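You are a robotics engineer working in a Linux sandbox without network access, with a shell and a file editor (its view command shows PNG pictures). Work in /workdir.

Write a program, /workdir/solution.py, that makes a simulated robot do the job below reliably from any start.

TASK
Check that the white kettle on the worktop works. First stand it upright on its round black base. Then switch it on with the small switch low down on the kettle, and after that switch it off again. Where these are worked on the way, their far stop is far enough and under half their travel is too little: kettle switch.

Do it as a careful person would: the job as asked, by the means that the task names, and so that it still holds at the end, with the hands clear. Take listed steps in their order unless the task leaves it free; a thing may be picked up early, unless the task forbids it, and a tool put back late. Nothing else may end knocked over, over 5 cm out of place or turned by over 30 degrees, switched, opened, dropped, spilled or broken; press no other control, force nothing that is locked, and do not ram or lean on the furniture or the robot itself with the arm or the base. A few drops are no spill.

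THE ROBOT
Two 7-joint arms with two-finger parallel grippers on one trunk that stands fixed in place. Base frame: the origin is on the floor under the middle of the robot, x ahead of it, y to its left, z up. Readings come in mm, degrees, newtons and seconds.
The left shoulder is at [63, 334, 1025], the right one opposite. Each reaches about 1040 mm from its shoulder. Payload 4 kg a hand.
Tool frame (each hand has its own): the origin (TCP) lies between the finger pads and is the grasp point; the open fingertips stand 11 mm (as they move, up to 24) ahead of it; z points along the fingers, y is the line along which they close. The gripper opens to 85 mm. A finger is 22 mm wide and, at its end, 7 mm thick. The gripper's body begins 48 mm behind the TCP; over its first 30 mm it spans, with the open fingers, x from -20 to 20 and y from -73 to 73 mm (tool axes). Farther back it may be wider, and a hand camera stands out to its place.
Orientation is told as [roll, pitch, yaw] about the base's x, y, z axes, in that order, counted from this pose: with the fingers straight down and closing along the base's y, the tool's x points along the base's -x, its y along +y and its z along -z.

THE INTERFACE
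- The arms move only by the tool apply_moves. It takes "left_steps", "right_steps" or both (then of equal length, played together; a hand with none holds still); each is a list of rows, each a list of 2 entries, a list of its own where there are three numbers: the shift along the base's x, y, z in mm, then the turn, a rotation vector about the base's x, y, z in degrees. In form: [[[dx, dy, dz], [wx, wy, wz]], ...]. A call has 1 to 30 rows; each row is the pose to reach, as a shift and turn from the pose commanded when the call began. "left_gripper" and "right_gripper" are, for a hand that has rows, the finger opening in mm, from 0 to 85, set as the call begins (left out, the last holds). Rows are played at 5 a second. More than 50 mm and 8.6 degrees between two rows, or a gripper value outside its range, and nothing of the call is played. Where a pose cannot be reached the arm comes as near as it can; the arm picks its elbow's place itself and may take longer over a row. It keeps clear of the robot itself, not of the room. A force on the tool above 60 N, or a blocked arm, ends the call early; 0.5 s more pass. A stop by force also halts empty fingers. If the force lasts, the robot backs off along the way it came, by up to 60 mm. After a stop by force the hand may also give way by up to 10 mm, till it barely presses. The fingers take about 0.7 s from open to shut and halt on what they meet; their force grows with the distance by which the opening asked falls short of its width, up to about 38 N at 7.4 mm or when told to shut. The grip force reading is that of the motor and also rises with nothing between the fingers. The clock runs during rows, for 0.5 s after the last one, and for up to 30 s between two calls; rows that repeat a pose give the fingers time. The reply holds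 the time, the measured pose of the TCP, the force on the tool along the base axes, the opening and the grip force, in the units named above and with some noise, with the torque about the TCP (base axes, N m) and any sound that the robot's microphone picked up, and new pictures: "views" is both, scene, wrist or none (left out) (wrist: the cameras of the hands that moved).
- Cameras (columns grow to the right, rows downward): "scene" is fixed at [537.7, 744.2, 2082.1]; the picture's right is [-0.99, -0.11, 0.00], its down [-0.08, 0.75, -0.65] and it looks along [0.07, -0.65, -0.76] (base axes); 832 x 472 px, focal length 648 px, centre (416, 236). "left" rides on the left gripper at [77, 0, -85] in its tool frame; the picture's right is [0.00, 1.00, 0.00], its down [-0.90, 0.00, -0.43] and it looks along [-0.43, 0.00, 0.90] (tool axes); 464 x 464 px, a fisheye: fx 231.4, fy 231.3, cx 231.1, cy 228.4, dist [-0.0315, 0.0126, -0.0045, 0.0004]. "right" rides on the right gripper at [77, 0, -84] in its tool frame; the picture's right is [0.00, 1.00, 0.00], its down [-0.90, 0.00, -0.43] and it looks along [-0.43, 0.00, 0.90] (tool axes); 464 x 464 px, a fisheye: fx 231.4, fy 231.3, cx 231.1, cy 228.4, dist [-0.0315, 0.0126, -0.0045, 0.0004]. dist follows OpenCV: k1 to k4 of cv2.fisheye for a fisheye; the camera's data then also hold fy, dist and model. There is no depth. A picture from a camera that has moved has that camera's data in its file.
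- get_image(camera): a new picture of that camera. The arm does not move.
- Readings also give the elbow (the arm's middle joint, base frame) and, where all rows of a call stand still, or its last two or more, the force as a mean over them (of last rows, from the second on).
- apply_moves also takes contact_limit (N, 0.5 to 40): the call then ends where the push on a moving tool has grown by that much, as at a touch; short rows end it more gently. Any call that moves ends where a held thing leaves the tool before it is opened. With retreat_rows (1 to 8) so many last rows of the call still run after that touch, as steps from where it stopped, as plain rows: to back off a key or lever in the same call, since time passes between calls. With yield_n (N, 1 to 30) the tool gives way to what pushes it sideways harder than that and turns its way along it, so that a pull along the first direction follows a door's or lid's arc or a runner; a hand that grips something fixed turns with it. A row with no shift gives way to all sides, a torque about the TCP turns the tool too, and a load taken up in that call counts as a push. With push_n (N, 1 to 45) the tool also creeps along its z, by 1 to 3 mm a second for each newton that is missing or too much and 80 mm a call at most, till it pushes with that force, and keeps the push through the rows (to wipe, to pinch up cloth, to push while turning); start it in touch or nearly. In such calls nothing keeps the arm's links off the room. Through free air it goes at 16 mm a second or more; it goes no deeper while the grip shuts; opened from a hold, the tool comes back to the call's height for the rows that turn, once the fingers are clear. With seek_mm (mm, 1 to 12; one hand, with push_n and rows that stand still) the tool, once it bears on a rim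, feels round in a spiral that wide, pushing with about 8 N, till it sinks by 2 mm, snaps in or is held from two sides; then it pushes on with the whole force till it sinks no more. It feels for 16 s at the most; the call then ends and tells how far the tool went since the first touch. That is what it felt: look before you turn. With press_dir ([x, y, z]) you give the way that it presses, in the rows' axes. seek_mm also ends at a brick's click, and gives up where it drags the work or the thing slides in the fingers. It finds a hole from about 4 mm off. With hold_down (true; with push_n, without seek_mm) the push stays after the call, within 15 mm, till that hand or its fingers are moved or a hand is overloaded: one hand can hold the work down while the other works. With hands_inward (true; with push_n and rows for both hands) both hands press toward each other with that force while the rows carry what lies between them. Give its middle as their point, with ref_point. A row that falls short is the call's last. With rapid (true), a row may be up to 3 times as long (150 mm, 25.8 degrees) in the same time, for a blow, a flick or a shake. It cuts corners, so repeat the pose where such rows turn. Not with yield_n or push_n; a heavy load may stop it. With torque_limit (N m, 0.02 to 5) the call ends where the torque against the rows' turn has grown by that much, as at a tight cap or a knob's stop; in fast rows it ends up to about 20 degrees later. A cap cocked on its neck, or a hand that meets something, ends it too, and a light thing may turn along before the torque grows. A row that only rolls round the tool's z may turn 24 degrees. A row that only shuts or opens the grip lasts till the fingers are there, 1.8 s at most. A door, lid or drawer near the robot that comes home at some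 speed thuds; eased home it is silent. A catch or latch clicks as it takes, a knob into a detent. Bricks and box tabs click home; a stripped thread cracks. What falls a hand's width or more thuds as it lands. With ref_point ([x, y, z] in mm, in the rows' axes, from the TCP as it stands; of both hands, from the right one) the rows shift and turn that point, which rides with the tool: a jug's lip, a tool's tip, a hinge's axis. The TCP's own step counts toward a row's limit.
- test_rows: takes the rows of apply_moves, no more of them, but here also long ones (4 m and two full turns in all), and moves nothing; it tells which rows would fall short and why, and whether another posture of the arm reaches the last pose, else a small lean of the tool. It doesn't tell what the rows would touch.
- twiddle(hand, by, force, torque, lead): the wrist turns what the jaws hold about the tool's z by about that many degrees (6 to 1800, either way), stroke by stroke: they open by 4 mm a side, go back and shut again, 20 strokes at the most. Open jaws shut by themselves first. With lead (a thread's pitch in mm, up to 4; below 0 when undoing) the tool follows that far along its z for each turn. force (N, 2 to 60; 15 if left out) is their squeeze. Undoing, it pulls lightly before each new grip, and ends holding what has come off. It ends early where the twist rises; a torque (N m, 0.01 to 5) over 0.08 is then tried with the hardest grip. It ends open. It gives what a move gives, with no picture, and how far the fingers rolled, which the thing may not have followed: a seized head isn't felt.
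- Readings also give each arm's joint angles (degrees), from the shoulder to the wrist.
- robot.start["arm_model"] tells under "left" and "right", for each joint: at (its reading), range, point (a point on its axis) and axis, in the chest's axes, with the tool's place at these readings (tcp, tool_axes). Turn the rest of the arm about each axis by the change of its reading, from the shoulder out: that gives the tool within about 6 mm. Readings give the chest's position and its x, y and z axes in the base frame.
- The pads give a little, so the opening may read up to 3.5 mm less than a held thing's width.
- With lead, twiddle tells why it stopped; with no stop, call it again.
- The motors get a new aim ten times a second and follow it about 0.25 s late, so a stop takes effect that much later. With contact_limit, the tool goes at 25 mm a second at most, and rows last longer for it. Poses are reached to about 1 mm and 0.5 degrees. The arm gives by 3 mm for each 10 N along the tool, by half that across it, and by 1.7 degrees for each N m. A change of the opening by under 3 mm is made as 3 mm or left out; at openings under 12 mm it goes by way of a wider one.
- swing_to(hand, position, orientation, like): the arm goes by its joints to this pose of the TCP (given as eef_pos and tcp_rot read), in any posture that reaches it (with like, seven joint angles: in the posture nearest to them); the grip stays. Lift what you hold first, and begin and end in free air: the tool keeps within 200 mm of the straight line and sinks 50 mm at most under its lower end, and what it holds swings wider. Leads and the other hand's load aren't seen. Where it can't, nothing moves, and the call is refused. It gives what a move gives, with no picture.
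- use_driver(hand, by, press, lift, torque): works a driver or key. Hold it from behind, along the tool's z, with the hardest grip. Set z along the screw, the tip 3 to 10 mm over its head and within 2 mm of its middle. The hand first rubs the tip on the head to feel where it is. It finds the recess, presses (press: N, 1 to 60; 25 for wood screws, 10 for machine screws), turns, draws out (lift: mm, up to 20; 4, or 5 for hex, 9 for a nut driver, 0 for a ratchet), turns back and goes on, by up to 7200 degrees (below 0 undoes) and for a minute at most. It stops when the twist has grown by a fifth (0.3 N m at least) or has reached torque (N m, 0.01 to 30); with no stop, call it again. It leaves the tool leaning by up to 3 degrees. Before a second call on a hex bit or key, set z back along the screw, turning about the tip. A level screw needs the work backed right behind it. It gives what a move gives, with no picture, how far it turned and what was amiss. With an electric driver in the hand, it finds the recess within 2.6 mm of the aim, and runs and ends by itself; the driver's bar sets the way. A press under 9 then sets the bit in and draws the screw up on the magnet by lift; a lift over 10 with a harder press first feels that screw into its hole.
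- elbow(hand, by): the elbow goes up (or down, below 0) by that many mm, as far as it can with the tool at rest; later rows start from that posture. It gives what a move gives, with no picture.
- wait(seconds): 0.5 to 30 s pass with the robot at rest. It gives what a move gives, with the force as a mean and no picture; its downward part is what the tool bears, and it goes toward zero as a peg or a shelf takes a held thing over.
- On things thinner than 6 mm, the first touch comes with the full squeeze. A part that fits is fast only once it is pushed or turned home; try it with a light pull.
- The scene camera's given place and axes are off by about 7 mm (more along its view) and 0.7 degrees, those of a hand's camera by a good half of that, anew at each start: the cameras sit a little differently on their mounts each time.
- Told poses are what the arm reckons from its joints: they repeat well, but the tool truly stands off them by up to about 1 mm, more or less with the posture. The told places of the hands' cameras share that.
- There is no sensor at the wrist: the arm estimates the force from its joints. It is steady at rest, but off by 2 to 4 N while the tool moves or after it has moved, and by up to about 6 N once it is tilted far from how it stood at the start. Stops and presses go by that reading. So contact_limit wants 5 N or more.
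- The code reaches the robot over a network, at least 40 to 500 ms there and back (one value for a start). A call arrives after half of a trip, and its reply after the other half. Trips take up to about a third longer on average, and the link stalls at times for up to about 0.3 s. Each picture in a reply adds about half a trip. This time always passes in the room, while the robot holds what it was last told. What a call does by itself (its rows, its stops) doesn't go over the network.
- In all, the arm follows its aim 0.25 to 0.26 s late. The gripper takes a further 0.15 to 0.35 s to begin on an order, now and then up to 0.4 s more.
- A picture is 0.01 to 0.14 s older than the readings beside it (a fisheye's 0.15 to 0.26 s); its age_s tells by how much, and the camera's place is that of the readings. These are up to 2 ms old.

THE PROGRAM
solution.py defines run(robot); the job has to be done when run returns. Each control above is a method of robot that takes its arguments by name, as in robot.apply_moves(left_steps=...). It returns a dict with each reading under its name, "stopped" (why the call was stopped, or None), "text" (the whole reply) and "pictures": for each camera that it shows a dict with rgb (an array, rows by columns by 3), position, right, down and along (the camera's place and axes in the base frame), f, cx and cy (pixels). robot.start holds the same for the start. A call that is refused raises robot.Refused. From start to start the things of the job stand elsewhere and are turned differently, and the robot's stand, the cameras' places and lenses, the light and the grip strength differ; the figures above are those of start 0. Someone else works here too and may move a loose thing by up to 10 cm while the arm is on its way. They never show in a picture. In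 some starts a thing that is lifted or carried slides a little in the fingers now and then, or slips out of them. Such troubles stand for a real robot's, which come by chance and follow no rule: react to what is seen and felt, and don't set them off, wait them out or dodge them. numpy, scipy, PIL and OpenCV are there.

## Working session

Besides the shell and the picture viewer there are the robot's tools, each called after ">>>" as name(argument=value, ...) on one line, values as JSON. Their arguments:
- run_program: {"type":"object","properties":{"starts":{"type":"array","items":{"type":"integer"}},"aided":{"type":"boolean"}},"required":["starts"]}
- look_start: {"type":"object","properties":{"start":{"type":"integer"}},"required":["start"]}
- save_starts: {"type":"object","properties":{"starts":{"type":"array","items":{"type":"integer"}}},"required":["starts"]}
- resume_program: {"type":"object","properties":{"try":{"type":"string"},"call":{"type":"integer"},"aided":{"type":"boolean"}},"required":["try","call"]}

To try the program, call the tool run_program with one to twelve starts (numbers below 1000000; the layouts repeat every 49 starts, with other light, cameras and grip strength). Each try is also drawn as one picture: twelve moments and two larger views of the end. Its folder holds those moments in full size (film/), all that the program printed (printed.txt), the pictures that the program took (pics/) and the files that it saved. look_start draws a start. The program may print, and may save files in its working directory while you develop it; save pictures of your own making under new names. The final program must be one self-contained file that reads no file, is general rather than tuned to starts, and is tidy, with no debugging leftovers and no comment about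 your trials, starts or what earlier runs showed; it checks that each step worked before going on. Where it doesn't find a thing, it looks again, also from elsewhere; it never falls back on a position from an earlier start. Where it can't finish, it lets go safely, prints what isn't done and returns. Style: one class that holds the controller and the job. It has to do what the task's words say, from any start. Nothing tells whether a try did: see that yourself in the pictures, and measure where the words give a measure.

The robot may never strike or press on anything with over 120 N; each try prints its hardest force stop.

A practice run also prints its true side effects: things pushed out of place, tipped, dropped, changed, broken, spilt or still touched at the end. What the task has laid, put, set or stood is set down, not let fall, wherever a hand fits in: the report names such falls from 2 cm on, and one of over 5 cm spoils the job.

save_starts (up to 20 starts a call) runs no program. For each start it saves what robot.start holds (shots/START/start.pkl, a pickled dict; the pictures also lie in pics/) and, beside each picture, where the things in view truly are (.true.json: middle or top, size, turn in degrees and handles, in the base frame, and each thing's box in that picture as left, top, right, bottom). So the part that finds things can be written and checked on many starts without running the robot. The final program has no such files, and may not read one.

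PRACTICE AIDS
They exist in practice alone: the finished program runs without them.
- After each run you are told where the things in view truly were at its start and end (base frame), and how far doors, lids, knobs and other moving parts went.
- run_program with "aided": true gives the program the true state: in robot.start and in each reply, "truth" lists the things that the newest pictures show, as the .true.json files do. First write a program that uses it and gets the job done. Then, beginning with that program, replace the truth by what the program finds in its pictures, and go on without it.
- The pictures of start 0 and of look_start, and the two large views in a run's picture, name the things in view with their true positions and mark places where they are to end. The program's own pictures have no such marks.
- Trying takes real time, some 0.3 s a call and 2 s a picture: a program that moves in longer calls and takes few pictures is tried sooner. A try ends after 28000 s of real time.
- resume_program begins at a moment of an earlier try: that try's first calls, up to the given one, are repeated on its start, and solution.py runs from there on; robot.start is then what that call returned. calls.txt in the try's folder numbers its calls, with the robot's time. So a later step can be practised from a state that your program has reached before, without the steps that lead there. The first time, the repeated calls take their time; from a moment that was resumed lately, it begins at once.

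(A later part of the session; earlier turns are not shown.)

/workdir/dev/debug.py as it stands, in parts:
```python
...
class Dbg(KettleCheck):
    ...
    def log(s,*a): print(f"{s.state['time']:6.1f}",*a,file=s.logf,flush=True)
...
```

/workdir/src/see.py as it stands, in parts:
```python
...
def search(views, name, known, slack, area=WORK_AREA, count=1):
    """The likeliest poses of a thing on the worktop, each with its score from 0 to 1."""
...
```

>>> run_program(starts=[18,30,60,68,70,76,84,93], aided=true)

```text
start 18: the program ran to its end; ended at 395 s after 209 calls; force stops 0; side effects: kettle base was pushed out of place; picture: runs/024_start18/film.png
truly, at the start (base frame, mm): kettle middle [614.0, 40.0, 1008.0], turned -159.0 degrees; kettle base top [936.0, 244.0, 927.0], turned 21.0 degrees; kettle switch middle [557.0, 121.0, 932.0], turned to -0.0 degrees (shut 0.0, open 14.0); kettle lid middle [641.0, 49.0, 1109.0], turned to -0.0 degrees (shut 0.0, open 82.0); mug middle [614.0, 221.0, 957.0], turned 161.0 degrees
truly, at the end (base frame, mm): kettle middle [978.0, 257.0, 1030.0], turned -160.0 degrees; kettle switch middle [919.0, 337.0, 953.0], turned to 0.0 degrees (shut 0.0, open 14.0); kettle lid middle [1009.0, 270.0, 1129.0], turned to -0.0 degrees (shut 0.0, open 82.0); tap spout middle [942.0, 718.0, 1182.0], turned to 0.0 degrees (shut 0.0, open 60.0); toaster browning dial middle [719.0, -296.0, 948.0], turned to 100.0 degrees (shut 0.0, open 250.0); mug middle [614.0, 221.0, 957.0], turned 161.0 degrees; kettle base middle [1001.0, 264.0, 921.0], turned 102.0 degrees; toaster lever middle [827.0, -263.0, 1036.0], slid to -0.0 (shut 0.0, open 76.0)
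truly, parts that move: kettle switch turns from 0 (shut) to 14 (open) degrees: -0 at the start, -0 to 14 on the way, 0 at the end; kettle lid turns from 0 (shut) to 82 (open) degrees: -0 at the start, -0 to -0 on the way, -0 at the end; toaster browning dial turns from 0 (shut) to 250 (open) degrees: 100 at the start, 100 to 100 on the way, 100 at the end; toaster lever slides from 0 (shut) to 76 (open) mm: -0 at the start, -0 to -0 on the way, -0 at the end; toaster cancel button slides from 0 (shut) to 2 (open) mm: -0 at the start, -0 to -0 on the way, -0 at the end; top pantry unit drawer slides from 0 (shut) to 475 (open) mm: 0 at the start, 0 to 0 on the way, 0 at the end; tap spout turns from 0 (shut) to 60 (open) degrees: 0 at the start, 0 to 0 on the way, 0 at the end; tap lever turns from 0 (shut) to 40 (open) degrees: -0 at the start, -0 to -0 on the way, -0 at the end
Setback: a thing has moved while the kettle was on its way
Setback: the hands find no way to reach the kettle
Setback: the kettle did not get where it was sent
Setback: the left arm finds no free way
The kettle stands on its base and has been switched on and off.

start 30: the program ran to its end; ended at 262 s after 145 calls; force stops 0; side effects: none; picture: runs/024_start30/film.png
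truly, at the start (base frame, mm): kettle middle [831.0, -4.0, 1008.0], turned 4.0 degrees; kettle base top [928.0, 336.0, 927.0], turned 134.0 degrees; kettle switch middle [862.0, -99.0, 932.0], turned to -0.0 degrees (shut 0.0, open 14.0); mug middle [658.0, 254.0, 957.0], turned 163.0 degrees
truly, at the end (base frame, mm): kettle middle [896.0, 325.0, 1024.0], turned -167.0 degrees; kettle switch middle [850.0, 413.0, 948.0], turned to 0.0 degrees (shut 0.0, open 14.0); kettle lid middle [923.0, 331.0, 1125.0], turned to -0.0 degrees (shut 0.0, open 82.0); tap spout middle [976.0, 757.0, 1182.0], turned to 0.0 degrees (shut 0.0, open 60.0); mug middle [658.0, 254.0, 957.0], turned 163.0 degrees; kettle base middle [928.0, 336.0, 921.0], turned -136.0 degrees
truly, parts that move: kettle switch turns from 0 (shut) to 14 (open) degrees: -0 at the start, -0 to 14 on the way, 0 at the end; kettle lid turns from 0 (shut) to 82 (open) degrees: -0 at the start, -0 to -0 on the way, -0 at the end; toaster lever slides from 0 (shut) to 76 (open) mm: -0 at the start, -0 to -0 on the way, -0 at the end; top pantry unit drawer slides from 0 (shut) to 475 (open) mm: 0 at the start, 0 to 0 on the way, 0 at the end; toaster browning dial turns from 0 (shut) to 250 (open) degrees: 100 at the start, 100 to 100 on the way, 100 at the end; toaster cancel button slides from 0 (shut) to 2 (open) mm: -0 at the start, -0 to -0 on the way, -0 at the end; second pantry unit drawer slides from 0 (shut) to 475 (open) mm: 0 at the start, 0 to 0 on the way, 0 at the end; tap lever turns from 0 (shut) to 40 (open) degrees: -0 at the start, -0 to -0 on the way, -0 at the end
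The kettle stands on its base and has been switched on and off.

start 60: the program ran to its end; ended at 365 s after 192 calls; force stops 0; side effects: none; picture: runs/024_start60/film.png
truly, at the start (base frame, mm): kettle middle [518.0, -211.0, 1008.0], turned 68.0 degrees; kettle base top [962.0, 124.0, 927.0], turned -162.0 degrees; kettle switch middle [617.0, -225.0, 932.0], turned to -0.0 degrees (shut 0.0, open 14.0); kettle lid middle [507.0, -237.0, 1109.0], turned to -0.0 degrees (shut 0.0, open 82.0); mug middle [573.0, 106.0, 957.0], turned 158.0 degrees; toaster cancel button middle [651.0, -358.0, 948.0], slid to -0.0 (shut 0.0, open 2.0); toaster lever middle [756.0, -391.0, 1036.0], slid to -0.0 (shut 0.0, open 76.0)
truly, at the end (base frame, mm): kettle middle [931.0, 122.0, 1025.0], turned -173.0 degrees; kettle switch middle [899.0, 215.0, 948.0], turned to 0.0 degrees (shut 0.0, open 14.0); kettle lid middle [956.0, 126.0, 1127.0], turned to -0.0 degrees (shut 0.0, open 82.0); tap spout middle [931.0, 581.0, 1182.0], turned to 0.0 degrees (shut 0.0, open 60.0); toaster cancel button middle [651.0, -358.0, 948.0], slid to -0.0 (shut 0.0, open 2.0); toaster lever middle [756.0, -391.0, 1036.0], slid to -0.0 (shut 0.0, open 76.0); toaster browning dial middle [646.0, -417.0, 948.0], turned to 100.0 degrees (shut 0.0, open 250.0); kettle base middle [962.0, 125.0, 922.0], turned -70.0 degrees; tap lever middle [1006.0, 519.0, 982.0], turned to -0.0 degrees (shut 0.0, open 40.0); mug middle [573.0, 106.0, 957.0], turned 158.0 degrees; toaster middle [787.0, -393.0, 1005.0], turned -92.0 degrees
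truly, parts that move: kettle switch turns from 0 (shut) to 14 (open) degrees: -0 at the start, -0 to 14 on the way, 0 at the end; kettle lid turns from 0 (shut) to 82 (open) degrees: -0 at the start, -0 to -0 on the way, -0 at the end; toaster cancel button slides from 0 (shut) to 2 (open) mm: -0 at the start, -0 to -0 on the way, -0 at the end; toaster lever slides from 0 (shut) to 76 (open) mm: -0 at the start, -0 to -0 on the way, -0 at the end; toaster browning dial turns from 0 (shut) to 250 (open) degrees: 100 at the start, 100 to 100 on the way, 100 at the end; top pantry unit drawer slides from 0 (shut) to 475 (open) mm: 0 at the start, 0 to 0 on the way, 0 at the end; tap spout turns from 0 (shut) to 60 (open) degrees: 0 at the start, 0 to 0 on the way, 0 at the end; tap lever turns from 0 (shut) to 40 (open) degrees: -0 at the start, -0 to -0 on the way, -0 at the end
Setback: the left elbow did not get where it was sent
Setback: the kettle has slid in the fingers
The kettle stands on its base and has been switched on and off.

start 68: the program ran to its end; ended at 135 s after 82 calls; force stops 0; side effects: none; picture: runs/024_start68/film.png
truly, at the start (base frame, mm): kettle middle [735.0, 97.0, 1008.0], turned 144.0 degrees; kettle base top [804.0, 244.0, 927.0], turned -47.0 degrees; kettle switch middle [773.0, 189.0, 932.0], turned to -0.0 degrees (shut 0.0, open 14.0); mug middle [550.0, 300.0, 957.0], turned 167.0 degrees; toaster browning dial middle [703.0, -205.0, 948.0], turned to 100.0 degrees (shut 0.0, open 250.0); kettle lid middle [758.0, 80.0, 1109.0], turned to -0.0 degrees (shut 0.0, open 82.0)
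truly, at the end (base frame, mm): kettle middle [772.0, 241.0, 1027.0], turned -179.0 degrees; kettle switch middle [748.0, 340.0, 954.0], turned to 0.0 degrees (shut 0.0, open 14.0); kettle lid middle [796.0, 237.0, 1128.0], turned to -0.0 degrees (shut 0.0, open 82.0); mug middle [550.0, 300.0, 957.0], turned 167.0 degrees; toaster browning dial middle [703.0, -205.0, 948.0], turned to 100.0 degrees (shut 0.0, open 250.0); kettle base middle [807.0, 246.0, 921.0], turned 42.0 degrees; toaster lever middle [808.0, -162.0, 1036.0], slid to -0.0 (shut 0.0, open 76.0)
truly, parts that move: kettle switch turns from 0 (shut) to 14 (open) degrees: -0 at the start, -0 to 14 on the way, 0 at the end; toaster browning dial turns from 0 (shut) to 250 (open) degrees: 100 at the start, 100 to 100 on the way, 100 at the end; kettle lid turns from 0 (shut) to 82 (open) degrees: -0 at the start, -0 to -0 on the way, -0 at the end; toaster lever slides from 0 (shut) to 76 (open) mm: -0 at the start, -0 to -0 on the way, -0 at the end; tap spout turns from 0 (shut) to 60 (open) degrees: 0 at the start, 0 to 0 on the way, 0 at the end; top pantry unit drawer slides from 0 (shut) to 475 (open) mm: 0 at the start, 0 to 0 on the way, 0 at the end; second pantry unit drawer slides from 0 (shut) to 475 (open) mm: 0 at the start, 0 to 0 on the way, 0 at the end; toaster cancel button slides from 0 (shut) to 2 (open) mm: -0 at the start, -0 to -0 on the way, -0 at the end
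The kettle stands on its base and has been switched on and off.

start 70: the program ran to its end; ended at 205 s after 117 calls; force stops 0; side effects: none; picture: runs/024_start70/film.png
truly, at the start (base frame, mm): kettle middle [730.0, -139.0, 1008.0], turned 2.0 degrees; kettle base top [898.0, 51.0, 927.0], turned -49.0 degrees; kettle switch middle [757.0, -235.0, 932.0], turned to -0.0 degrees (shut 0.0, open 14.0); mug middle [657.0, 152.0, 957.0], turned 156.0 degrees; kettle lid middle [702.0, -139.0, 1109.0], turned to -0.0 degrees (shut 0.0, open 82.0)
truly, at the end (base frame, mm): kettle middle [863.0, 47.0, 1026.0], turned -178.0 degrees; kettle switch middle [838.0, 146.0, 953.0], turned to 0.0 degrees (shut 0.0, open 14.0); kettle lid middle [887.0, 43.0, 1128.0], turned to -0.0 degrees (shut 0.0, open 82.0); mug middle [657.0, 152.0, 957.0], turned 156.0 degrees; toaster cancel button middle [722.0, -313.0, 948.0], slid to -0.0 (shut 0.0, open 2.0); toaster browning dial middle [715.0, -372.0, 948.0], turned to 100.0 degrees (shut 0.0, open 250.0); kettle base middle [901.0, 50.0, 921.0], turned 41.0 degrees; toaster lever middle [826.0, -350.0, 1036.0], slid to -0.0 (shut 0.0, open 76.0)
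truly, parts that move: kettle switch turns from 0 (shut) to 14 (open) degrees: -0 at the start, -0 to 14 on the way, 0 at the end; kettle lid turns from 0 (shut) to 82 (open) degrees: -0 at the start, -0 to -0 on the way, -0 at the end; toaster cancel button slides from 0 (shut) to 2 (open) mm: -0 at the start, -0 to -0 on the way, -0 at the end; toaster browning dial turns from 0 (shut) to 250 (open) degrees: 100 at the start, 100 to 100 on the way, 100 at the end; toaster lever slides from 0 (shut) to 76 (open) mm: -0 at the start, -0 to -0 on the way, -0 at the end; top pantry unit drawer slides from 0 (shut) to 475 (open) mm: 0 at the start, 0 to 0 on the way, 0 at the end; tap spout turns from 0 (shut) to 60 (open) degrees: 0 at the start, 0 to 0 on the way, 0 at the end
The kettle stands on its base and has been switched on and off.

start 76: the program ran to its end; ended at 443 s after 239 calls; force stops 0; side effects: mug green tipped; mug green was pushed out of place; kettle base was pushed out of place; picture: runs/024_start76/film.png
truly, at the start (base frame, mm): kettle middle [567.0, -111.0, 1008.0], turned 82.0 degrees; kettle base top [898.0, 173.0, 927.0], turned 16.0 degrees; kettle switch middle [666.0, -100.0, 932.0], turned to -0.0 degrees (shut 0.0, open 14.0); kettle lid middle [563.0, -139.0, 1109.0], turned to -0.0 degrees (shut 0.0, open 82.0); toaster cancel button middle [673.0, -274.0, 948.0], slid to -0.0 (shut 0.0, open 2.0); mug middle [618.0, 192.0, 957.0], turned 155.0 degrees; toaster browning dial middle [664.0, -334.0, 948.0], turned to 100.0 degrees (shut 0.0, open 250.0); toaster lever middle [776.0, -314.0, 1036.0], slid to -0.0 (shut 0.0, open 76.0); toaster middle [807.0, -316.0, 1005.0], turned -95.0 degrees
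truly, at the end (base frame, mm): kettle middle [908.0, 182.0, 1027.0], turned -168.0 degrees; kettle switch middle [866.0, 268.0, 946.0], turned to 0.0 degrees (shut 0.0, open 14.0); kettle lid middle [934.0, 191.0, 1128.0], turned to -0.0 degrees (shut 0.0, open 82.0); toaster browning dial middle [664.0, -334.0, 948.0], turned to 100.0 degrees (shut 0.0, open 250.0); toaster lever middle [776.0, -314.0, 1036.0], slid to -0.0 (shut 0.0, open 76.0); toaster cancel button middle [673.0, -274.0, 948.0], slid to -0.0 (shut 0.0, open 2.0); tap spout middle [1000.0, 649.0, 1182.0], turned to 0.0 degrees (shut 0.0, open 60.0); kettle base middle [946.0, 182.0, 921.0], turned 141.0 degrees; toaster middle [807.0, -316.0, 1005.0], turned -95.0 degrees
truly, parts that move: kettle switch turns from 0 (shut) to 14 (open) degrees: -0 at the start, -0 to 14 on the way, 0 at the end; kettle lid turns from 0 (shut) to 82 (open) degrees: -0 at the start, -0 to -0 on the way, -0 at the end; toaster cancel button slides from 0 (shut) to 2 (open) mm: -0 at the start, -0 to -0 on the way, -0 at the end; toaster browning dial turns from 0 (shut) to 250 (open) degrees: 100 at the start, 100 to 100 on the way, 100 at the end; toaster lever slides from 0 (shut) to 76 (open) mm: -0 at the start, -0 to -0 on the way, -0 at the end; top pantry unit drawer slides from 0 (shut) to 475 (open) mm: 0 at the start, 0 to 0 on the way, 0 at the end; second pantry unit drawer slides from 0 (shut) to 475 (open) mm: 0 at the start, 0 to 0 on the way, 0 at the end; tap spout turns from 0 (shut) to 60 (open) degrees: 0 at the start, 0 to 0 on the way, 0 at the end
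Setback: the left elbow did not get where it was sent
Setback: the kettle has slid in the fingers
Setback: the left arm was stopped on its way
The kettle stands on its base and has been switched on and off.

start 84: the program ran to its end; ended at 285 s after 156 calls; force stops 0; side effects: none; picture: runs/024_start84/film.png
truly, at the start (base frame, mm): kettle middle [586.0, -96.0, 1008.0], turned 13.0 degrees; kettle base top [918.0, 132.0, 927.0], turned -24.0 degrees; kettle switch middle [630.0, -185.0, 932.0], turned to -0.0 degrees (shut 0.0, open 14.0); kettle lid middle [558.0, -101.0, 1109.0], turned to -0.0 degrees (shut 0.0, open 82.0); mug middle [618.0, 194.0, 957.0], turned 162.0 degrees; toaster cancel button middle [733.0, -261.0, 948.0], slid to -0.0 (shut 0.0, open 2.0); toaster browning dial middle [732.0, -321.0, 948.0], turned to 100.0 degrees (shut 0.0, open 250.0)
truly, at the end (base frame, mm): kettle middle [892.0, 133.0, 1027.0], turned 179.0 degrees; kettle switch middle [873.0, 232.0, 953.0], turned to 0.0 degrees (shut 0.0, open 14.0); kettle lid middle [916.0, 128.0, 1129.0], turned to -0.0 degrees (shut 0.0, open 82.0); mug middle [618.0, 194.0, 957.0], turned 162.0 degrees; kettle base middle [929.0, 136.0, 921.0], turned 59.0 degrees; toaster browning dial middle [732.0, -321.0, 948.0], turned to 100.0 degrees (shut 0.0, open 250.0); toaster cancel button middle [733.0, -261.0, 948.0], slid to -0.0 (shut 0.0, open 2.0); tap spout middle [937.0, 697.0, 1182.0], turned to 0.0 degrees (shut 0.0, open 60.0); kettle base cord middle [1002.0, 97.0, 954.0]; toaster lever middle [840.0, -286.0, 1036.0], slid to -0.0 (shut 0.0, open 76.0)
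truly, parts that move: kettle switch turns from 0 (shut) to 14 (open) degrees: -0 at the start, -0 to 14 on the way, 0 at the end; kettle lid turns from 0 (shut) to 82 (open) degrees: -0 at the start, -0 to -0 on the way, -0 at the end; toaster cancel button slides from 0 (shut) to 2 (open) mm: -0 at the start, -0 to -0 on the way, -0 at the end; toaster browning dial turns from 0 (shut) to 250 (open) degrees: 100 at the start, 100 to 100 on the way, 100 at the end; toaster lever slides from 0 (shut) to 76 (open) mm: -0 at the start, -0 to -0 on the way, -0 at the end; top pantry unit drawer slides from 0 (shut) to 475 (open) mm: 0 at the start, 0 to 0 on the way, 0 at the end; tap lever turns from 0 (shut) to 40 (open) degrees: -0 at the start, -0 to -0 on the way, -0 at the end; tap spout turns from 0 (shut) to 60 (open) degrees: 0 at the start, 0 to 0 on the way, 0 at the end
Setback: the left elbow did not get where it was sent
The kettle stands on its base and has been switched on and off.

start 93: the program ran to its end; ended at 452 s after 271 calls; force stops 0; side effects: kettle tipped; spilled 63 ml or g; kettle base cord was pushed out of place; kettle was dropped, not set down; something was spilt; kettle was let fall 18 cm into its place; picture: runs/024_start93/film.png
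truly, at the start (base frame, mm): kettle middle [598.0, -1.0, 1008.0], turned 6.0 degrees; kettle base top [847.0, 238.0, 927.0], turned -4.0 degrees; kettle switch middle [632.0, -95.0, 932.0], turned to -0.0 degrees (shut 0.0, open 14.0); kettle lid middle [570.0, -4.0, 1109.0], turned to -0.0 degrees (shut 0.0, open 82.0); mug middle [593.0, 297.0, 957.0], turned 166.0 degrees
truly, at the end (base frame, mm): kettle middle [890.0, 498.0, 967.0], turned -2.0 degrees; kettle base top [987.0, 345.0, 927.0], turned -76.0 degrees; kettle switch middle [952.0, 430.0, 1052.0], turned to -0.0 degrees (shut 0.0, open 14.0); mug middle [608.0, 311.0, 957.0], turned 165.0 degrees; toaster browning dial middle [740.0, -210.0, 948.0], turned to 100.0 degrees (shut 0.0, open 250.0)
truly, parts that move: kettle switch turns from 0 (shut) to 14 (open) degrees: -0 at the start, -0 to -0 on the way, -0 at the end; kettle lid turns from 0 (shut) to 82 (open) degrees: -0 at the start, -0 to -0 on the way, 0 at the end; toaster browning dial turns from 0 (shut) to 250 (open) degrees: 100 at the start, 100 to 100 on the way, 100 at the end; toaster lever slides from 0 (shut) to 76 (open) mm: -0 at the start, -0 to -0 on the way, -0 at the end; top pantry unit drawer slides from 0 (shut) to 475 (open) mm: 0 at the start, 0 to 0 on the way, 0 at the end; toaster cancel button slides from 0 (shut) to 2 (open) mm: -0 at the start, -0 to -0 on the way, -0 at the end; tap spout turns from 0 (shut) to 60 (open) degrees: 0 at the start, 0 to 0 on the way, 0 at the end; tap lever turns from 0 (shut) to 40 (open) degrees: -0 at the start, -0 to -0 on the way, -0 at the end
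Setback: a thing has moved while the kettle was on its way
Setback: the kettle does not come to rest over its base
Setback: the kettle has slid in the fingers
Setback: the kettle has slid in the fingers
Setback: the kettle and its base were not both found
Setback: the kettle and its base were not both found
Not done: stand the kettle on its base, switch it on, switch it off
```

```bash
cd /workdir && cat > dev/lg.py <<'E'
import sys,re
run=sys.argv[1]; t0,t1=(float(a) for a in (sys.argv[2:4] or (0,9999)))
brief=len(sys.argv)<3 or len(sys.argv)>4
for l in open(f'/workdir/runs/{run}/log.txt'):
    try: t=float(l.split()[0])
    except: continue
    if not t0<=t<=t1: continue
    if brief and not re.search('PLAN|SETBACK|MOVED|leant|REFUSED|blocked|thud',l): continue
    l=re.sub(r'\s+',' ',l).replace('[ ','[').replace(' ]',']').replace(',','')
    l=re.sub(r'(\d)\.\d?(?=[ \]])',r'\1',l); l=re.sub(r' y-?0 t',' t',l); l=re.sub(r"\('like' array\((.*?)\)\)",r'like\1',l)
    l=re.sub(r'stopped in row (\d+) \(\w+ hand\): (the force on the tool changed.*)?',r'STOP\1 ',l).replace('apply ','')
    print(l[:170])
E
python3 dev/lg.py 024_start93; echo; python3 dev/lg.py 024_start76; echo; python3 dev/lg.py 024_start18;  echo; python3 dev/lg.py 024_start60; python3 dev/lg.py 024_start84
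```

```text
 10 PLAN right turn 170 lean 30 [55 36 13 30 37 92 -28] [] 
 60 PLAN left turn 20 lean 0 [49 -7 -0 81 14 70 148] [] 
 103 PLAN left carry to -169 n17 True [38 19 -57 105 -77 -101 65] [-20 -20 -20 -20 -20 -20 -20 -20 -20 -20 -20 -20 -20 -20 -20 -20 -20] 
 103 REFUSED swing_to it found no way there; nothing moved left [43 15 -42 96 -52 -54 79] from [array([58 2 2 70 21 80 121]) array([-31 3 -1 79 -50 94 83])] 
 103 REFUSED swing_to it found no way there; nothing moved left [28 -5 -12 89 -8 -26 105] from [array([58 2 2 70 21 80 121]) array([-31 3 -1 79 -50 94 83])] 
 158 SETBACK RuntimeError: a thing has moved while the kettle was on its way 
 184 PLAN left carry to -172 n4 True [-19 26 -69 104 -54 -68 66] [-30 -30 -30 -30] 
 224 SETBACK RuntimeError: the kettle does not come to rest over its base 
 247 PLAN left carry to -163 n3 True [51 59 104 90 49 -41 -113] [80 80 80] 
 276 SETBACK RuntimeError: the kettle has slid in the fingers 
 303 PLAN left carry to -166 n3 True [56 59 102 86 63 -27 -127] [80 80 80] 
 335 l 2 [887 330 1095] F [0 -2 -10] g 22 q [45 86 93 91 -4 -35 -85] s90 t35 the left wrist leant on something up to 12 N 
 337 l 1 [901 333 1092] F [2 -5 -5] g 22 q [43 85 92 88 -3 -35 -85] s88 t28 the left wrist leant on something up to 14 N 
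 338 l 1 [900 337 1101] F [4 -4 -12] g 22 q [42 87 94 88 -5 -35 -86] s91 t28 the left wrist leant on something up to 35 N 
 338 SETBACK RuntimeError: the kettle has slid in the fingers 
 341 l 21 [896 342 1108] F [3 -2 -8] g 22 q [42 86 94 88 -7 -35 -84] s91 the left wrist leant on something up to 123 N | STOP9 the arm was blocked (hand on something outs
 343 l 3 [896 340 1106] F [3 -4 -8] g 50 q [43 87 94 88 -6 -35 -86] s91 the left wrist leant on something up to 26 N 
 355 swing l 0 [662 392 1228] F [2 -1 2] g 50 q [24 11 26 79 15 48 -40] s7 heard: thud 
 396 SETBACK RuntimeError: the kettle and its base were not both found 
 452 SETBACK RuntimeError: the kettle and its base were not both found 

 11 PLAN left turn 90 lean 0 [4 34 -65 31 -158 -100 55] [] 
 58 PLAN left carry to -168 n20 True [48 23 -47 98 -72 -91 67] [-20 -20 -20 -20 -20 -20 -20 -20 -20 -20 -20 -30 -40 -40 -40 -40 -40 -50 -50 -50] 
 115 SETBACK RuntimeError: the left elbow did not get where it was sent 
 141 PLAN right turn 40 lean 0 [36 36 -24 23 -140 -90 -62] [] 
 182 PLAN left carry to -161 n8 True [74 45 41 68 -100 -57 73] [30 30 30 30 30 30 30 30] 
 196 REFUSED swing_to it found no way there; nothing moved left [70 43 39 69 -96 -51 71] from [array([-8 -7 0 78 -19 78 32]) array([-35 -1 -7 66 -48 94 61])] 
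 234 SETBACK RuntimeError: the kettle has slid in the fingers 
 251 REFUSED swing_to it found no way there; nothing moved left [-6 -7 -0 78 -15 77 26] from [array([63 44 38 66 -102 -58 76]) array([-35 -1 -7 66 -48 94 61])] 
 255 SETBACK RuntimeError: the left arm was stopped on its way 
 261 swing l 0 [470 290 1290] F [-0 -1 -0] g 50 q [-4 -7 2 78 -15 77 26] s-1 heard: thud 
 265 PLAN left carry to 132 n20 True [-102 61 -101 88 -25 67 78] [-80 -80 -80 -80 -80 -80 -80 -80 -80 -80 -80 -80 -80 -80 -80 -80 -80 -80 -80 -80] 
 349 PLAN left turn 60 lean 0 [-14 44 0 24 -48 76 60] [] 
 383 PLAN left switch dip 46 [-16 32 0 51 -55 62 82] [] 

 13 PLAN left carry to -168 n19 True [45 29 -38 86 -77 -106 70] [-20 -20 -20 -20 -20 -20 -20 -20 -30 -30 -30 -30 -40 -40 -40 -40 -50 -50 -50] 
 86 SETBACK RuntimeError: a thing has moved while the kettle was on its way 
 116 PLAN left turn -40 lean 0 [-2 19 -44 61 -134 -68 -46] [] 
 160 SETBACK RuntimeError: the hands find no way to reach the kettle 
 175 PLAN left carry to 166 n8 True [-59 64 -100 96 -13 -7 84] [-80 -80 -80 -80 -80 -80 -80 -80] 
 215 SETBACK RuntimeError: the kettle did not get where it was sent 
 242 PLAN left carry to -161 n14 True [19 39 64 86 54 -88 -78] [40 40 40 40 50 60 60 60 70 70 70 80 80 80] 
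 242 REFUSED swing_to it found no way there; nothing moved left [16 29 51 84 42 -54 -60] from [array([3 -8 -0 79 -3 74 5]) array([-10 0 7 72 -31 91 59])] 
 242 REFUSED swing_to it found no way there; nothing moved left [35 -8 61 96 15 -24 -11] from [array([3 -8 -0 79 -3 74 5]) array([-10 0 7 72 -31 91 59])] 
 242 REFUSED swing_to it found no way there; nothing moved left [17 15 26 79 8 -31 -3] from [array([3 -8 -0 79 -3 74 5]) array([-10 0 7 72 -31 91 59])] 
 242 REFUSED swing_to it found no way there; nothing moved left [1 13 44 115 27 -72 -77] from [array([3 -8 -0 79 -3 74 5]) array([-10 0 7 72 -31 91 59])] 
 242 SETBACK RuntimeError: the left arm finds no free way 
 246 PLAN left carry to -161 n14 True [19 39 64 86 54 -88 -78] [40 40 40 40 50 60 60 60 70 70 70 80 80 80] 
 246 REFUSED swing_to it found no way there; nothing moved left [16 28 51 84 42 -53 -60] from [array([3 -8 -0 79 -3 74 5]) array([-11 1 7 71 -32 92 60])] 
 327 PLAN left switch dip 40 [-19 40 -0 38 -55 63 73] [] 

 12 PLAN right turn 40 lean 0 [13 5 -0 61 -10 89 54] [] 
 47 PLAN left carry to -172 n25 True [82 24 77 109 59 -78 -67] [30 30 30 30 30 30 30 30 40 50 50 50 60 60 70 70 70 70 80 80 80 80 80 80 80] 
 117 SETBACK RuntimeError: the left elbow did not get where it was sent 
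 147 PLAN left carry to -172 n15 True [74 40 84 99 43 -60 -78] [50 60 60 70 80 80 80 80 80 80 80 80 80 80 80] 
 179 SETBACK RuntimeError: the kettle has slid in the fingers 
 213 PLAN left carry to -174 n14 True [88 31 85 108 37 -44 -63] [40 50 60 70 70 70 70 80 80 80 80 80 80 80] 
 299 PLAN left switch dip 46 [-11 41 0 32 -49 68 75] [] 
 13 PLAN right turn 160 lean 10 [31 31 0 24 15 104 -13] [] 
 59 PLAN left carry to 180 n19 True [35 19 -59 106 -72 -90 65] [-20 -20 -20 -20 -20 -20 -20 -20 -20 -20 -30 -40 -40 -40 -40 -40 -40 -40 -40] 
 127 SETBACK RuntimeError: the left elbow did not get where it was sent 
 153 PLAN left carry to -179 n9 True [-28 38 -93 108 -43 -57 75] [-50 -50 -50 -50 -50 -50 -50 -50 -50] 
 223 PLAN left switch dip 46 [-13 41 -0 29 -48 75 80] [] 
```

View /workdir/runs/024_start93/film.png

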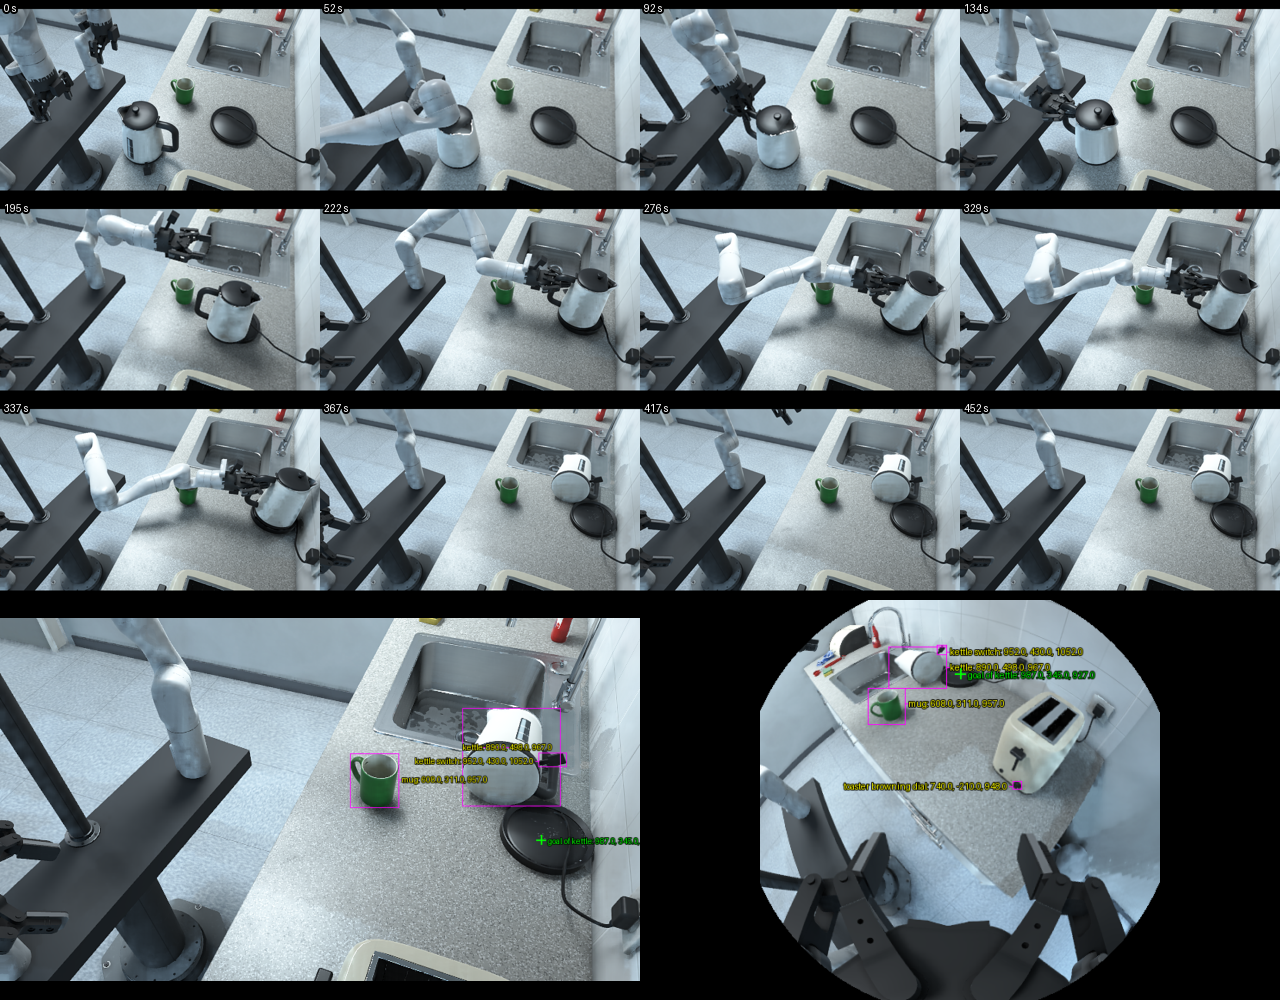

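```bash
cd /workdir && python3 dev/lg.py 024_start93 148 166 | cut -c1-140; python3 dev/lg.py 024_start93 212 232| cut -c1-140;  python3 dev/lg.py 024_start93 270 286| cut -c1-140; echo 60; python3 dev/lg.py 024_start60 110 118| cut -c1-140;  python3 dev/lg.py 024_start60 172 190| cut -c1-140; echo 76;  python3 dev/lg.py 024_start76 107 116| cut -c1-140; python3 dev/lg.py 024_start76 220 262| cut -c1-140; echo 84;  python3 dev/lg.py 024_start84 119 128| cut -c1-140
```

```text
 148 l 2 [654 86 1103] F [2 -3 -8] g 22 q [28 41 -27 110 -55 -88 36] s-17 t35 
 149 elbow l 0 [654 86 1103] F [2 -3 -9] g 22 q [28 41 -27 110 -55 -88 36] s-17 t35 
 150 l 2 [672 104 1102] F [2 -2 -8] g 22 q [22 41 -30 110 -52 -87 37] s-20 t38 
 150 LOOK12 k q0.83 [751 120 944] y-169 t2 err[-3 0 0 0] ; b q0.81 [848 237 912] t0 err[1 -0 2 0] tt3 0.2s 
 152 l 2 [688 119 1101] F [2 -3 -8] g 22 q [21 42 -28 110 -47 -88 35] s-18 t32 
 153 l 2 [707 138 1101] F [3 -3 -9] g 22 q [18 43 -26 110 -44 -85 33] s-18 t28 
 154 elbow l 0 [707 138 1101] F [3 -3 -9] g 22 q [18 43 -26 110 -44 -85 34] s-18 t29 
 155 l 2 [724 153 1101] F [2 -4 -9] g 22 q [13 44 -30 108 -42 -85 36] s-20 t31 
 157 l 2 [743 170 1101] F [2 -4 -8] g 22 q [11 44 -29 107 -39 -82 35] s-20 t27 
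 158 l 3 [743 205 1100] F [2 -4 -8] g 22 q [6 42 -29 110 -36 -78 33] s-19 t28 
 158 LOOK13 k q0.85 [820 210 941] y-174 t4 err[-7 -1 -1 -0] ; b q0.69 [857 251 912] t0 err[1 1 2 0] tt5 0.2s 
 158 SETBACK RuntimeError: a thing has moved while the kettle was on its way 
 160 l 21 [743 205 1089] F [3 -4 -1] g 22 q [7 45 -27 111 -34 -84 30] s-19 STOP8 
 162 l 3 [742 204 1092] F [1 -3 7] g 50 q [8 45 -27 111 -34 -84 30] s-19 
 213 l 2 [752 209 1098] F [3 -2 -9] g 22 q [-6 47 -44 110 -29 -81 43] s-30 t35 
 214 l 2 [763 223 1098] F [1 -4 -9] g 22 q [-8 46 -44 110 -28 -76 42] s-30 t35 
 215 l 2 [773 238 1099] F [2 -5 -9] g 22 q [-10 46 -44 108 -28 -73 43] s-30 t33 
 215 LOOK18 k q0.86 [860 250 943] y-172 t0 err[0 0 1 0] ; b q0.79 [881 275 912] t0 err[25 25 2 0] tt1 0.2s 
 217 l 3 [793 263 1093] F [2 -4 -9] g 22 q [-13 47 -42 106 -24 -70 42] s-30 t28 
 217 LOOK19 k q0.85 [880 276 939] y-172 t0 err[0 1 2 0] ; b q0.81 [897 294 912] t0 err[41 44 2 0] tt0 0.2s 
 219 l 2 [810 281 1094] F [2 -5 -8] g 22 q [-15 48 -42 104 -22 -68 41] s-30 t23 
 219 LOOK20 k q0.84 [898 292 939] y-172 t0 err[1 0 3 0] ; b q0.85 [911 307 912] t0 err[55 57 2 0] tt0 0.2s 
 220 l 2 [823 297 1093] F [1 -4 -9] g 22 q [-17 49 -41 102 -20 -64 41] s-30 t20 
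 220 LOOK21 k q0.85 [910 308 938] y-172 t0 err[0 1 2 -0] ; b q0.84 [926 323 912] t0 err[70 73 2 0] tt1 0.2s 
 222 l 2 [838 310 1094] F [2 -6 -8] g 22 q [-18 50 -41 99 -19 -62 42] s-30 t15 
 222 LOOK22 k q0.84 [925 322 938] y-172 t0 err[1 1 3 0] ; b q0.82 [938 333 912] t0 err[82 83 2 0] tt1 0.2s 
 224 l 2 [851 320 1093] F [2 -4 -9] g 22 q [-18 51 -40 97 -17 -61 41] s-30 t10 
 224 SETBACK RuntimeError: the kettle does not come to rest over its base 
 225 l 21 [851 322 1093] F [2 -2 -3] g 22 q [-18 52 -40 97 -16 -63 40] s-30 STOP5 
 227 l 3 [850 322 1093] F [3 -2 5] g 49 q [-18 52 -40 97 -15 -63 40] s-30 
 270 l 3 [849 316 1088] F [2 -3 4] g 50 q [48 82 98 99 19 -46 -103] s91 
 271 l 3 [849 316 1089] F [1 -3 4] g 22 q [48 82 98 99 19 -46 -103] s91 
 273 elbow l 0 [849 316 1089] F [1 -3 4] g 22 q [48 76 91 99 16 -44 -93] s82 
 273 l 1 [844 309 1094] F [3 -3 -10] g 22 q [49 77 92 100 16 -44 -91] s83 t55 
 273 LOOK26 k q0.87 [925 319 935] y-172 t2 err[-3 -0 -1 -0] ; b q0.80 [953 338 912] t0 err[97 88 2 0] tt3 0.1s 
 275 elbow l 0 [844 310 1095] F [2 -2 -10] g 22 q [49 75 89 100 14 -43 -87] s79 t56 
 276 l 2 [868 299 1101] F [2 -3 1] g 23 q [48 78 90 95 7 -41 -85] s82 t44 
 276 LOOK27 k q0.81 [930 316 938] y-167 t9 err[-14 -0 -3 0] ; b q0.82 [953 340 912] t0 err[97 90 2 0] tt9 0.2s 
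 276 SETBACK RuntimeError: the kettle has slid in the fingers 
 279 l 9 [844 288 1080] F [4 -2 9] g 22 q [51 82 90 101 3 -43 -85] s85 
 280 l 21 [842 288 1076] F [1 -2 6] g 22 q [51 82 90 101 3 -44 -86] s85 STOP4 
 282 l 3 [844 290 1075] F [2 -3 4] g 50 q [50 83 90 101 3 -44 -85] s86 
60
 110 l 2 [678 -90 1102] F [1 -0 -15] g 23 q [59 47 49 108 19 -67 -43] s34 t38 
 110 LOOK9 k q0.85 [743 -148 947] y137 t0 err[0 -0 0 0] ; b q0.66 [963 124 910] t0 err[1 0 0 0] tt0 0.9s 
 114 elbow l 0 [678 -88 1101] F [1 -0 -16] g 23 q [59 47 49 108 19 -67 -43] s34 t38 
 115 l 2 [697 -75 1102] F [1 0 -16] g 23 q [56 48 48 106 21 -68 -44] s34 t33 
 117 elbow l 0 [697 -75 1101] F [1 2 -15] g 23 q [56 48 48 106 21 -67 -44] s34 t33 
 117 SETBACK RuntimeError: the left elbow did not get where it was sent 
 175 l 3 [694 -76 1063] F [1 -0 -1] g 50 q [66 64 69 107 14 -75 -63] s57 
 176 l 3 [694 -76 1063] F [2 -0 -2] g 23 q [66 64 69 107 14 -75 -63] s57 
 178 elbow l 0 [694 -76 1063] F [1 0 -1] g 23 q [64 60 63 107 15 -74 -58] s51 
 179 l 3 [694 -77 1097] F [3 -0 -13] g 24 q [65 55 66 106 22 -70 -61] s50 t33 
 179 LOOK13 k q0.76 [736 -98 931] y146 t15 err[-21 16 -3 -0] ; b q0.64 [961 122 910] t0 err[-0 -1 0 0] tt16 1.5s 
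 179 SETBACK RuntimeError: the kettle has slid in the fingers 
 186 l 16 [658 -50 1061] F [2 -1 -3] g 22 q [65 58 64 116 16 -81 -55] s50 
 188 l 21 [657 -49 1051] F [3 1 -1] g 22 q [64 59 62 116 15 -82 -54] s50 STOP8 
76
 108 elbow l 0 [704 16 1100] F [0 -3 -16] g 22 q [20 41 -28 108 -34 -71 34] s-18 t27 
 109 l 2 [722 32 1101] F [1 -4 -17] g 22 q [17 41 -27 107 -31 -68 33] s-18 t25 
 111 elbow l 0 [722 32 1102] F [0 -3 -17] g 22 q [17 41 -28 107 -31 -68 34] s-18 t25 
 112 l 2 [739 49 1101] F [1 -2 -16] g 22 q [14 42 -27 106 -28 -66 32] s-18 t23 
 115 elbow l 0 [739 49 1101] F [0 -3 -16] g 22 q [14 42 -27 106 -28 -66 32] s-18 t23 
 115 SETBACK RuntimeError: the left elbow did not get where it was sent 
 221 l 3 [727 -18 1062] F [0 -3 -3] g 50 q [71 65 43 77 -95 -54 43] s38 
 222 l 3 [727 -18 1062] F [0 -2 -3] g 22 q [71 65 43 77 -95 -54 43] s38 
 224 elbow l 0 [727 -18 1062] F [0 -3 -3] g 22 q [68 63 36 77 -90 -59 43] s32 
 225 l 3 [743 2 1098] F [0 -2 -18] g 22 q [64 54 32 76 -94 -53 51] s26 t30 
 225 LOOK16 k q0.85 [826 30 944] y-162 t0 err[1 0 1 -0] ; b q0.77 [902 173 912] t0 err[4 0 2 0] tt1 0.2s 
 227 elbow l 0 [743 2 1099] F [0 -5 -17] g 22 q [66 54 35 77 -95 -51 49] s28 t33 
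 228 l 2 [752 22 1099] F [1 -4 -16] g 22 q [64 54 36 78 -95 -50 48] s28 t33 
 230 l 2 [763 44 1099] F [0 -6 -15] g 22 q [62 54 36 79 -92 -48 46] s29 t35 
 231 l 2 [773 64 1102] F [0 -6 -11] g 21 q [62 53 39 81 -91 -45 44] s31 t38 
 231 LOOK17 k q0.84 [850 68 942] y-169 t6 err[-7 -6 -1 0] ; b q0.56 [902 173 912] t0 err[4 0 2 0] tt7 1.3s 
 234 l 2 [781 86 1100] F [-0 -4 -9] g 21 q [60 59 39 74 -96 -54 49] s33 t31 
 234 LOOK18 k q0.81 [863 83 941] y-173 t4 err[-6 -3 -0 -0] ; b q0.27 [902 173 912] t0 err[4 0 2 0] tt6 1.3s 
 234 SETBACK RuntimeError: the kettle has slid in the fingers 
 238 l 21 [781 84 1087] F [1 -4 -9] g 22 q [60 61 40 74 -95 -54 46] s34 STOP9 
 240 l 3 [781 84 1085] F [0 -3 -10] g 50 q [60 61 40 74 -95 -54 46] s34 
 251 l 11 [742 65 1286] F [1 -2 -9] g 58 q [63 44 38 66 -102 -58 76] s27 
 251 REFUSED swing_to it found no way there; nothing moved left [-6 -7 -0 78 -15 77 26] from [array([63 44 38 66 -102 -58 76]) array([-35 -1
 255 swing l 0 [786 423 1590] F [3 -5 -19] g 53 q [9 22 13 63 -40 -30 69] s7 like[-14 12 0 58 -23 -23 68] stopped (left hand): the held thin
 255 SETBACK RuntimeError: the left arm was stopped on its way 
 261 swing l 0 [470 290 1290] F [-0 -1 -0] g 50 q [-4 -7 2 78 -15 77 26] s-1 heard: thud 
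84
 120 elbow l 0 [697 1 1102] F [-2 -1 -15] g 22 q [21 41 -28 108 -33 -71 34] s-19 t27 
 121 l 2 [718 14 1102] F [-2 -0 -16] g 22 q [18 42 -27 106 -30 -68 33] s-18 t24 
 123 elbow l 0 [718 14 1102] F [-1 -1 -15] g 22 q [18 42 -28 106 -30 -68 33] s-19 t24 
 124 l 3 [724 48 1102] F [-0 -0 -16] g 22 q [15 40 -27 109 -27 -68 31] s-17 t20 
 127 elbow l 0 [724 48 1102] F [-0 -1 -16] g 22 q [15 40 -27 109 -27 -67 31] s-17 t20 
 127 SETBACK RuntimeError: the left elbow did not get where it was sent 
```

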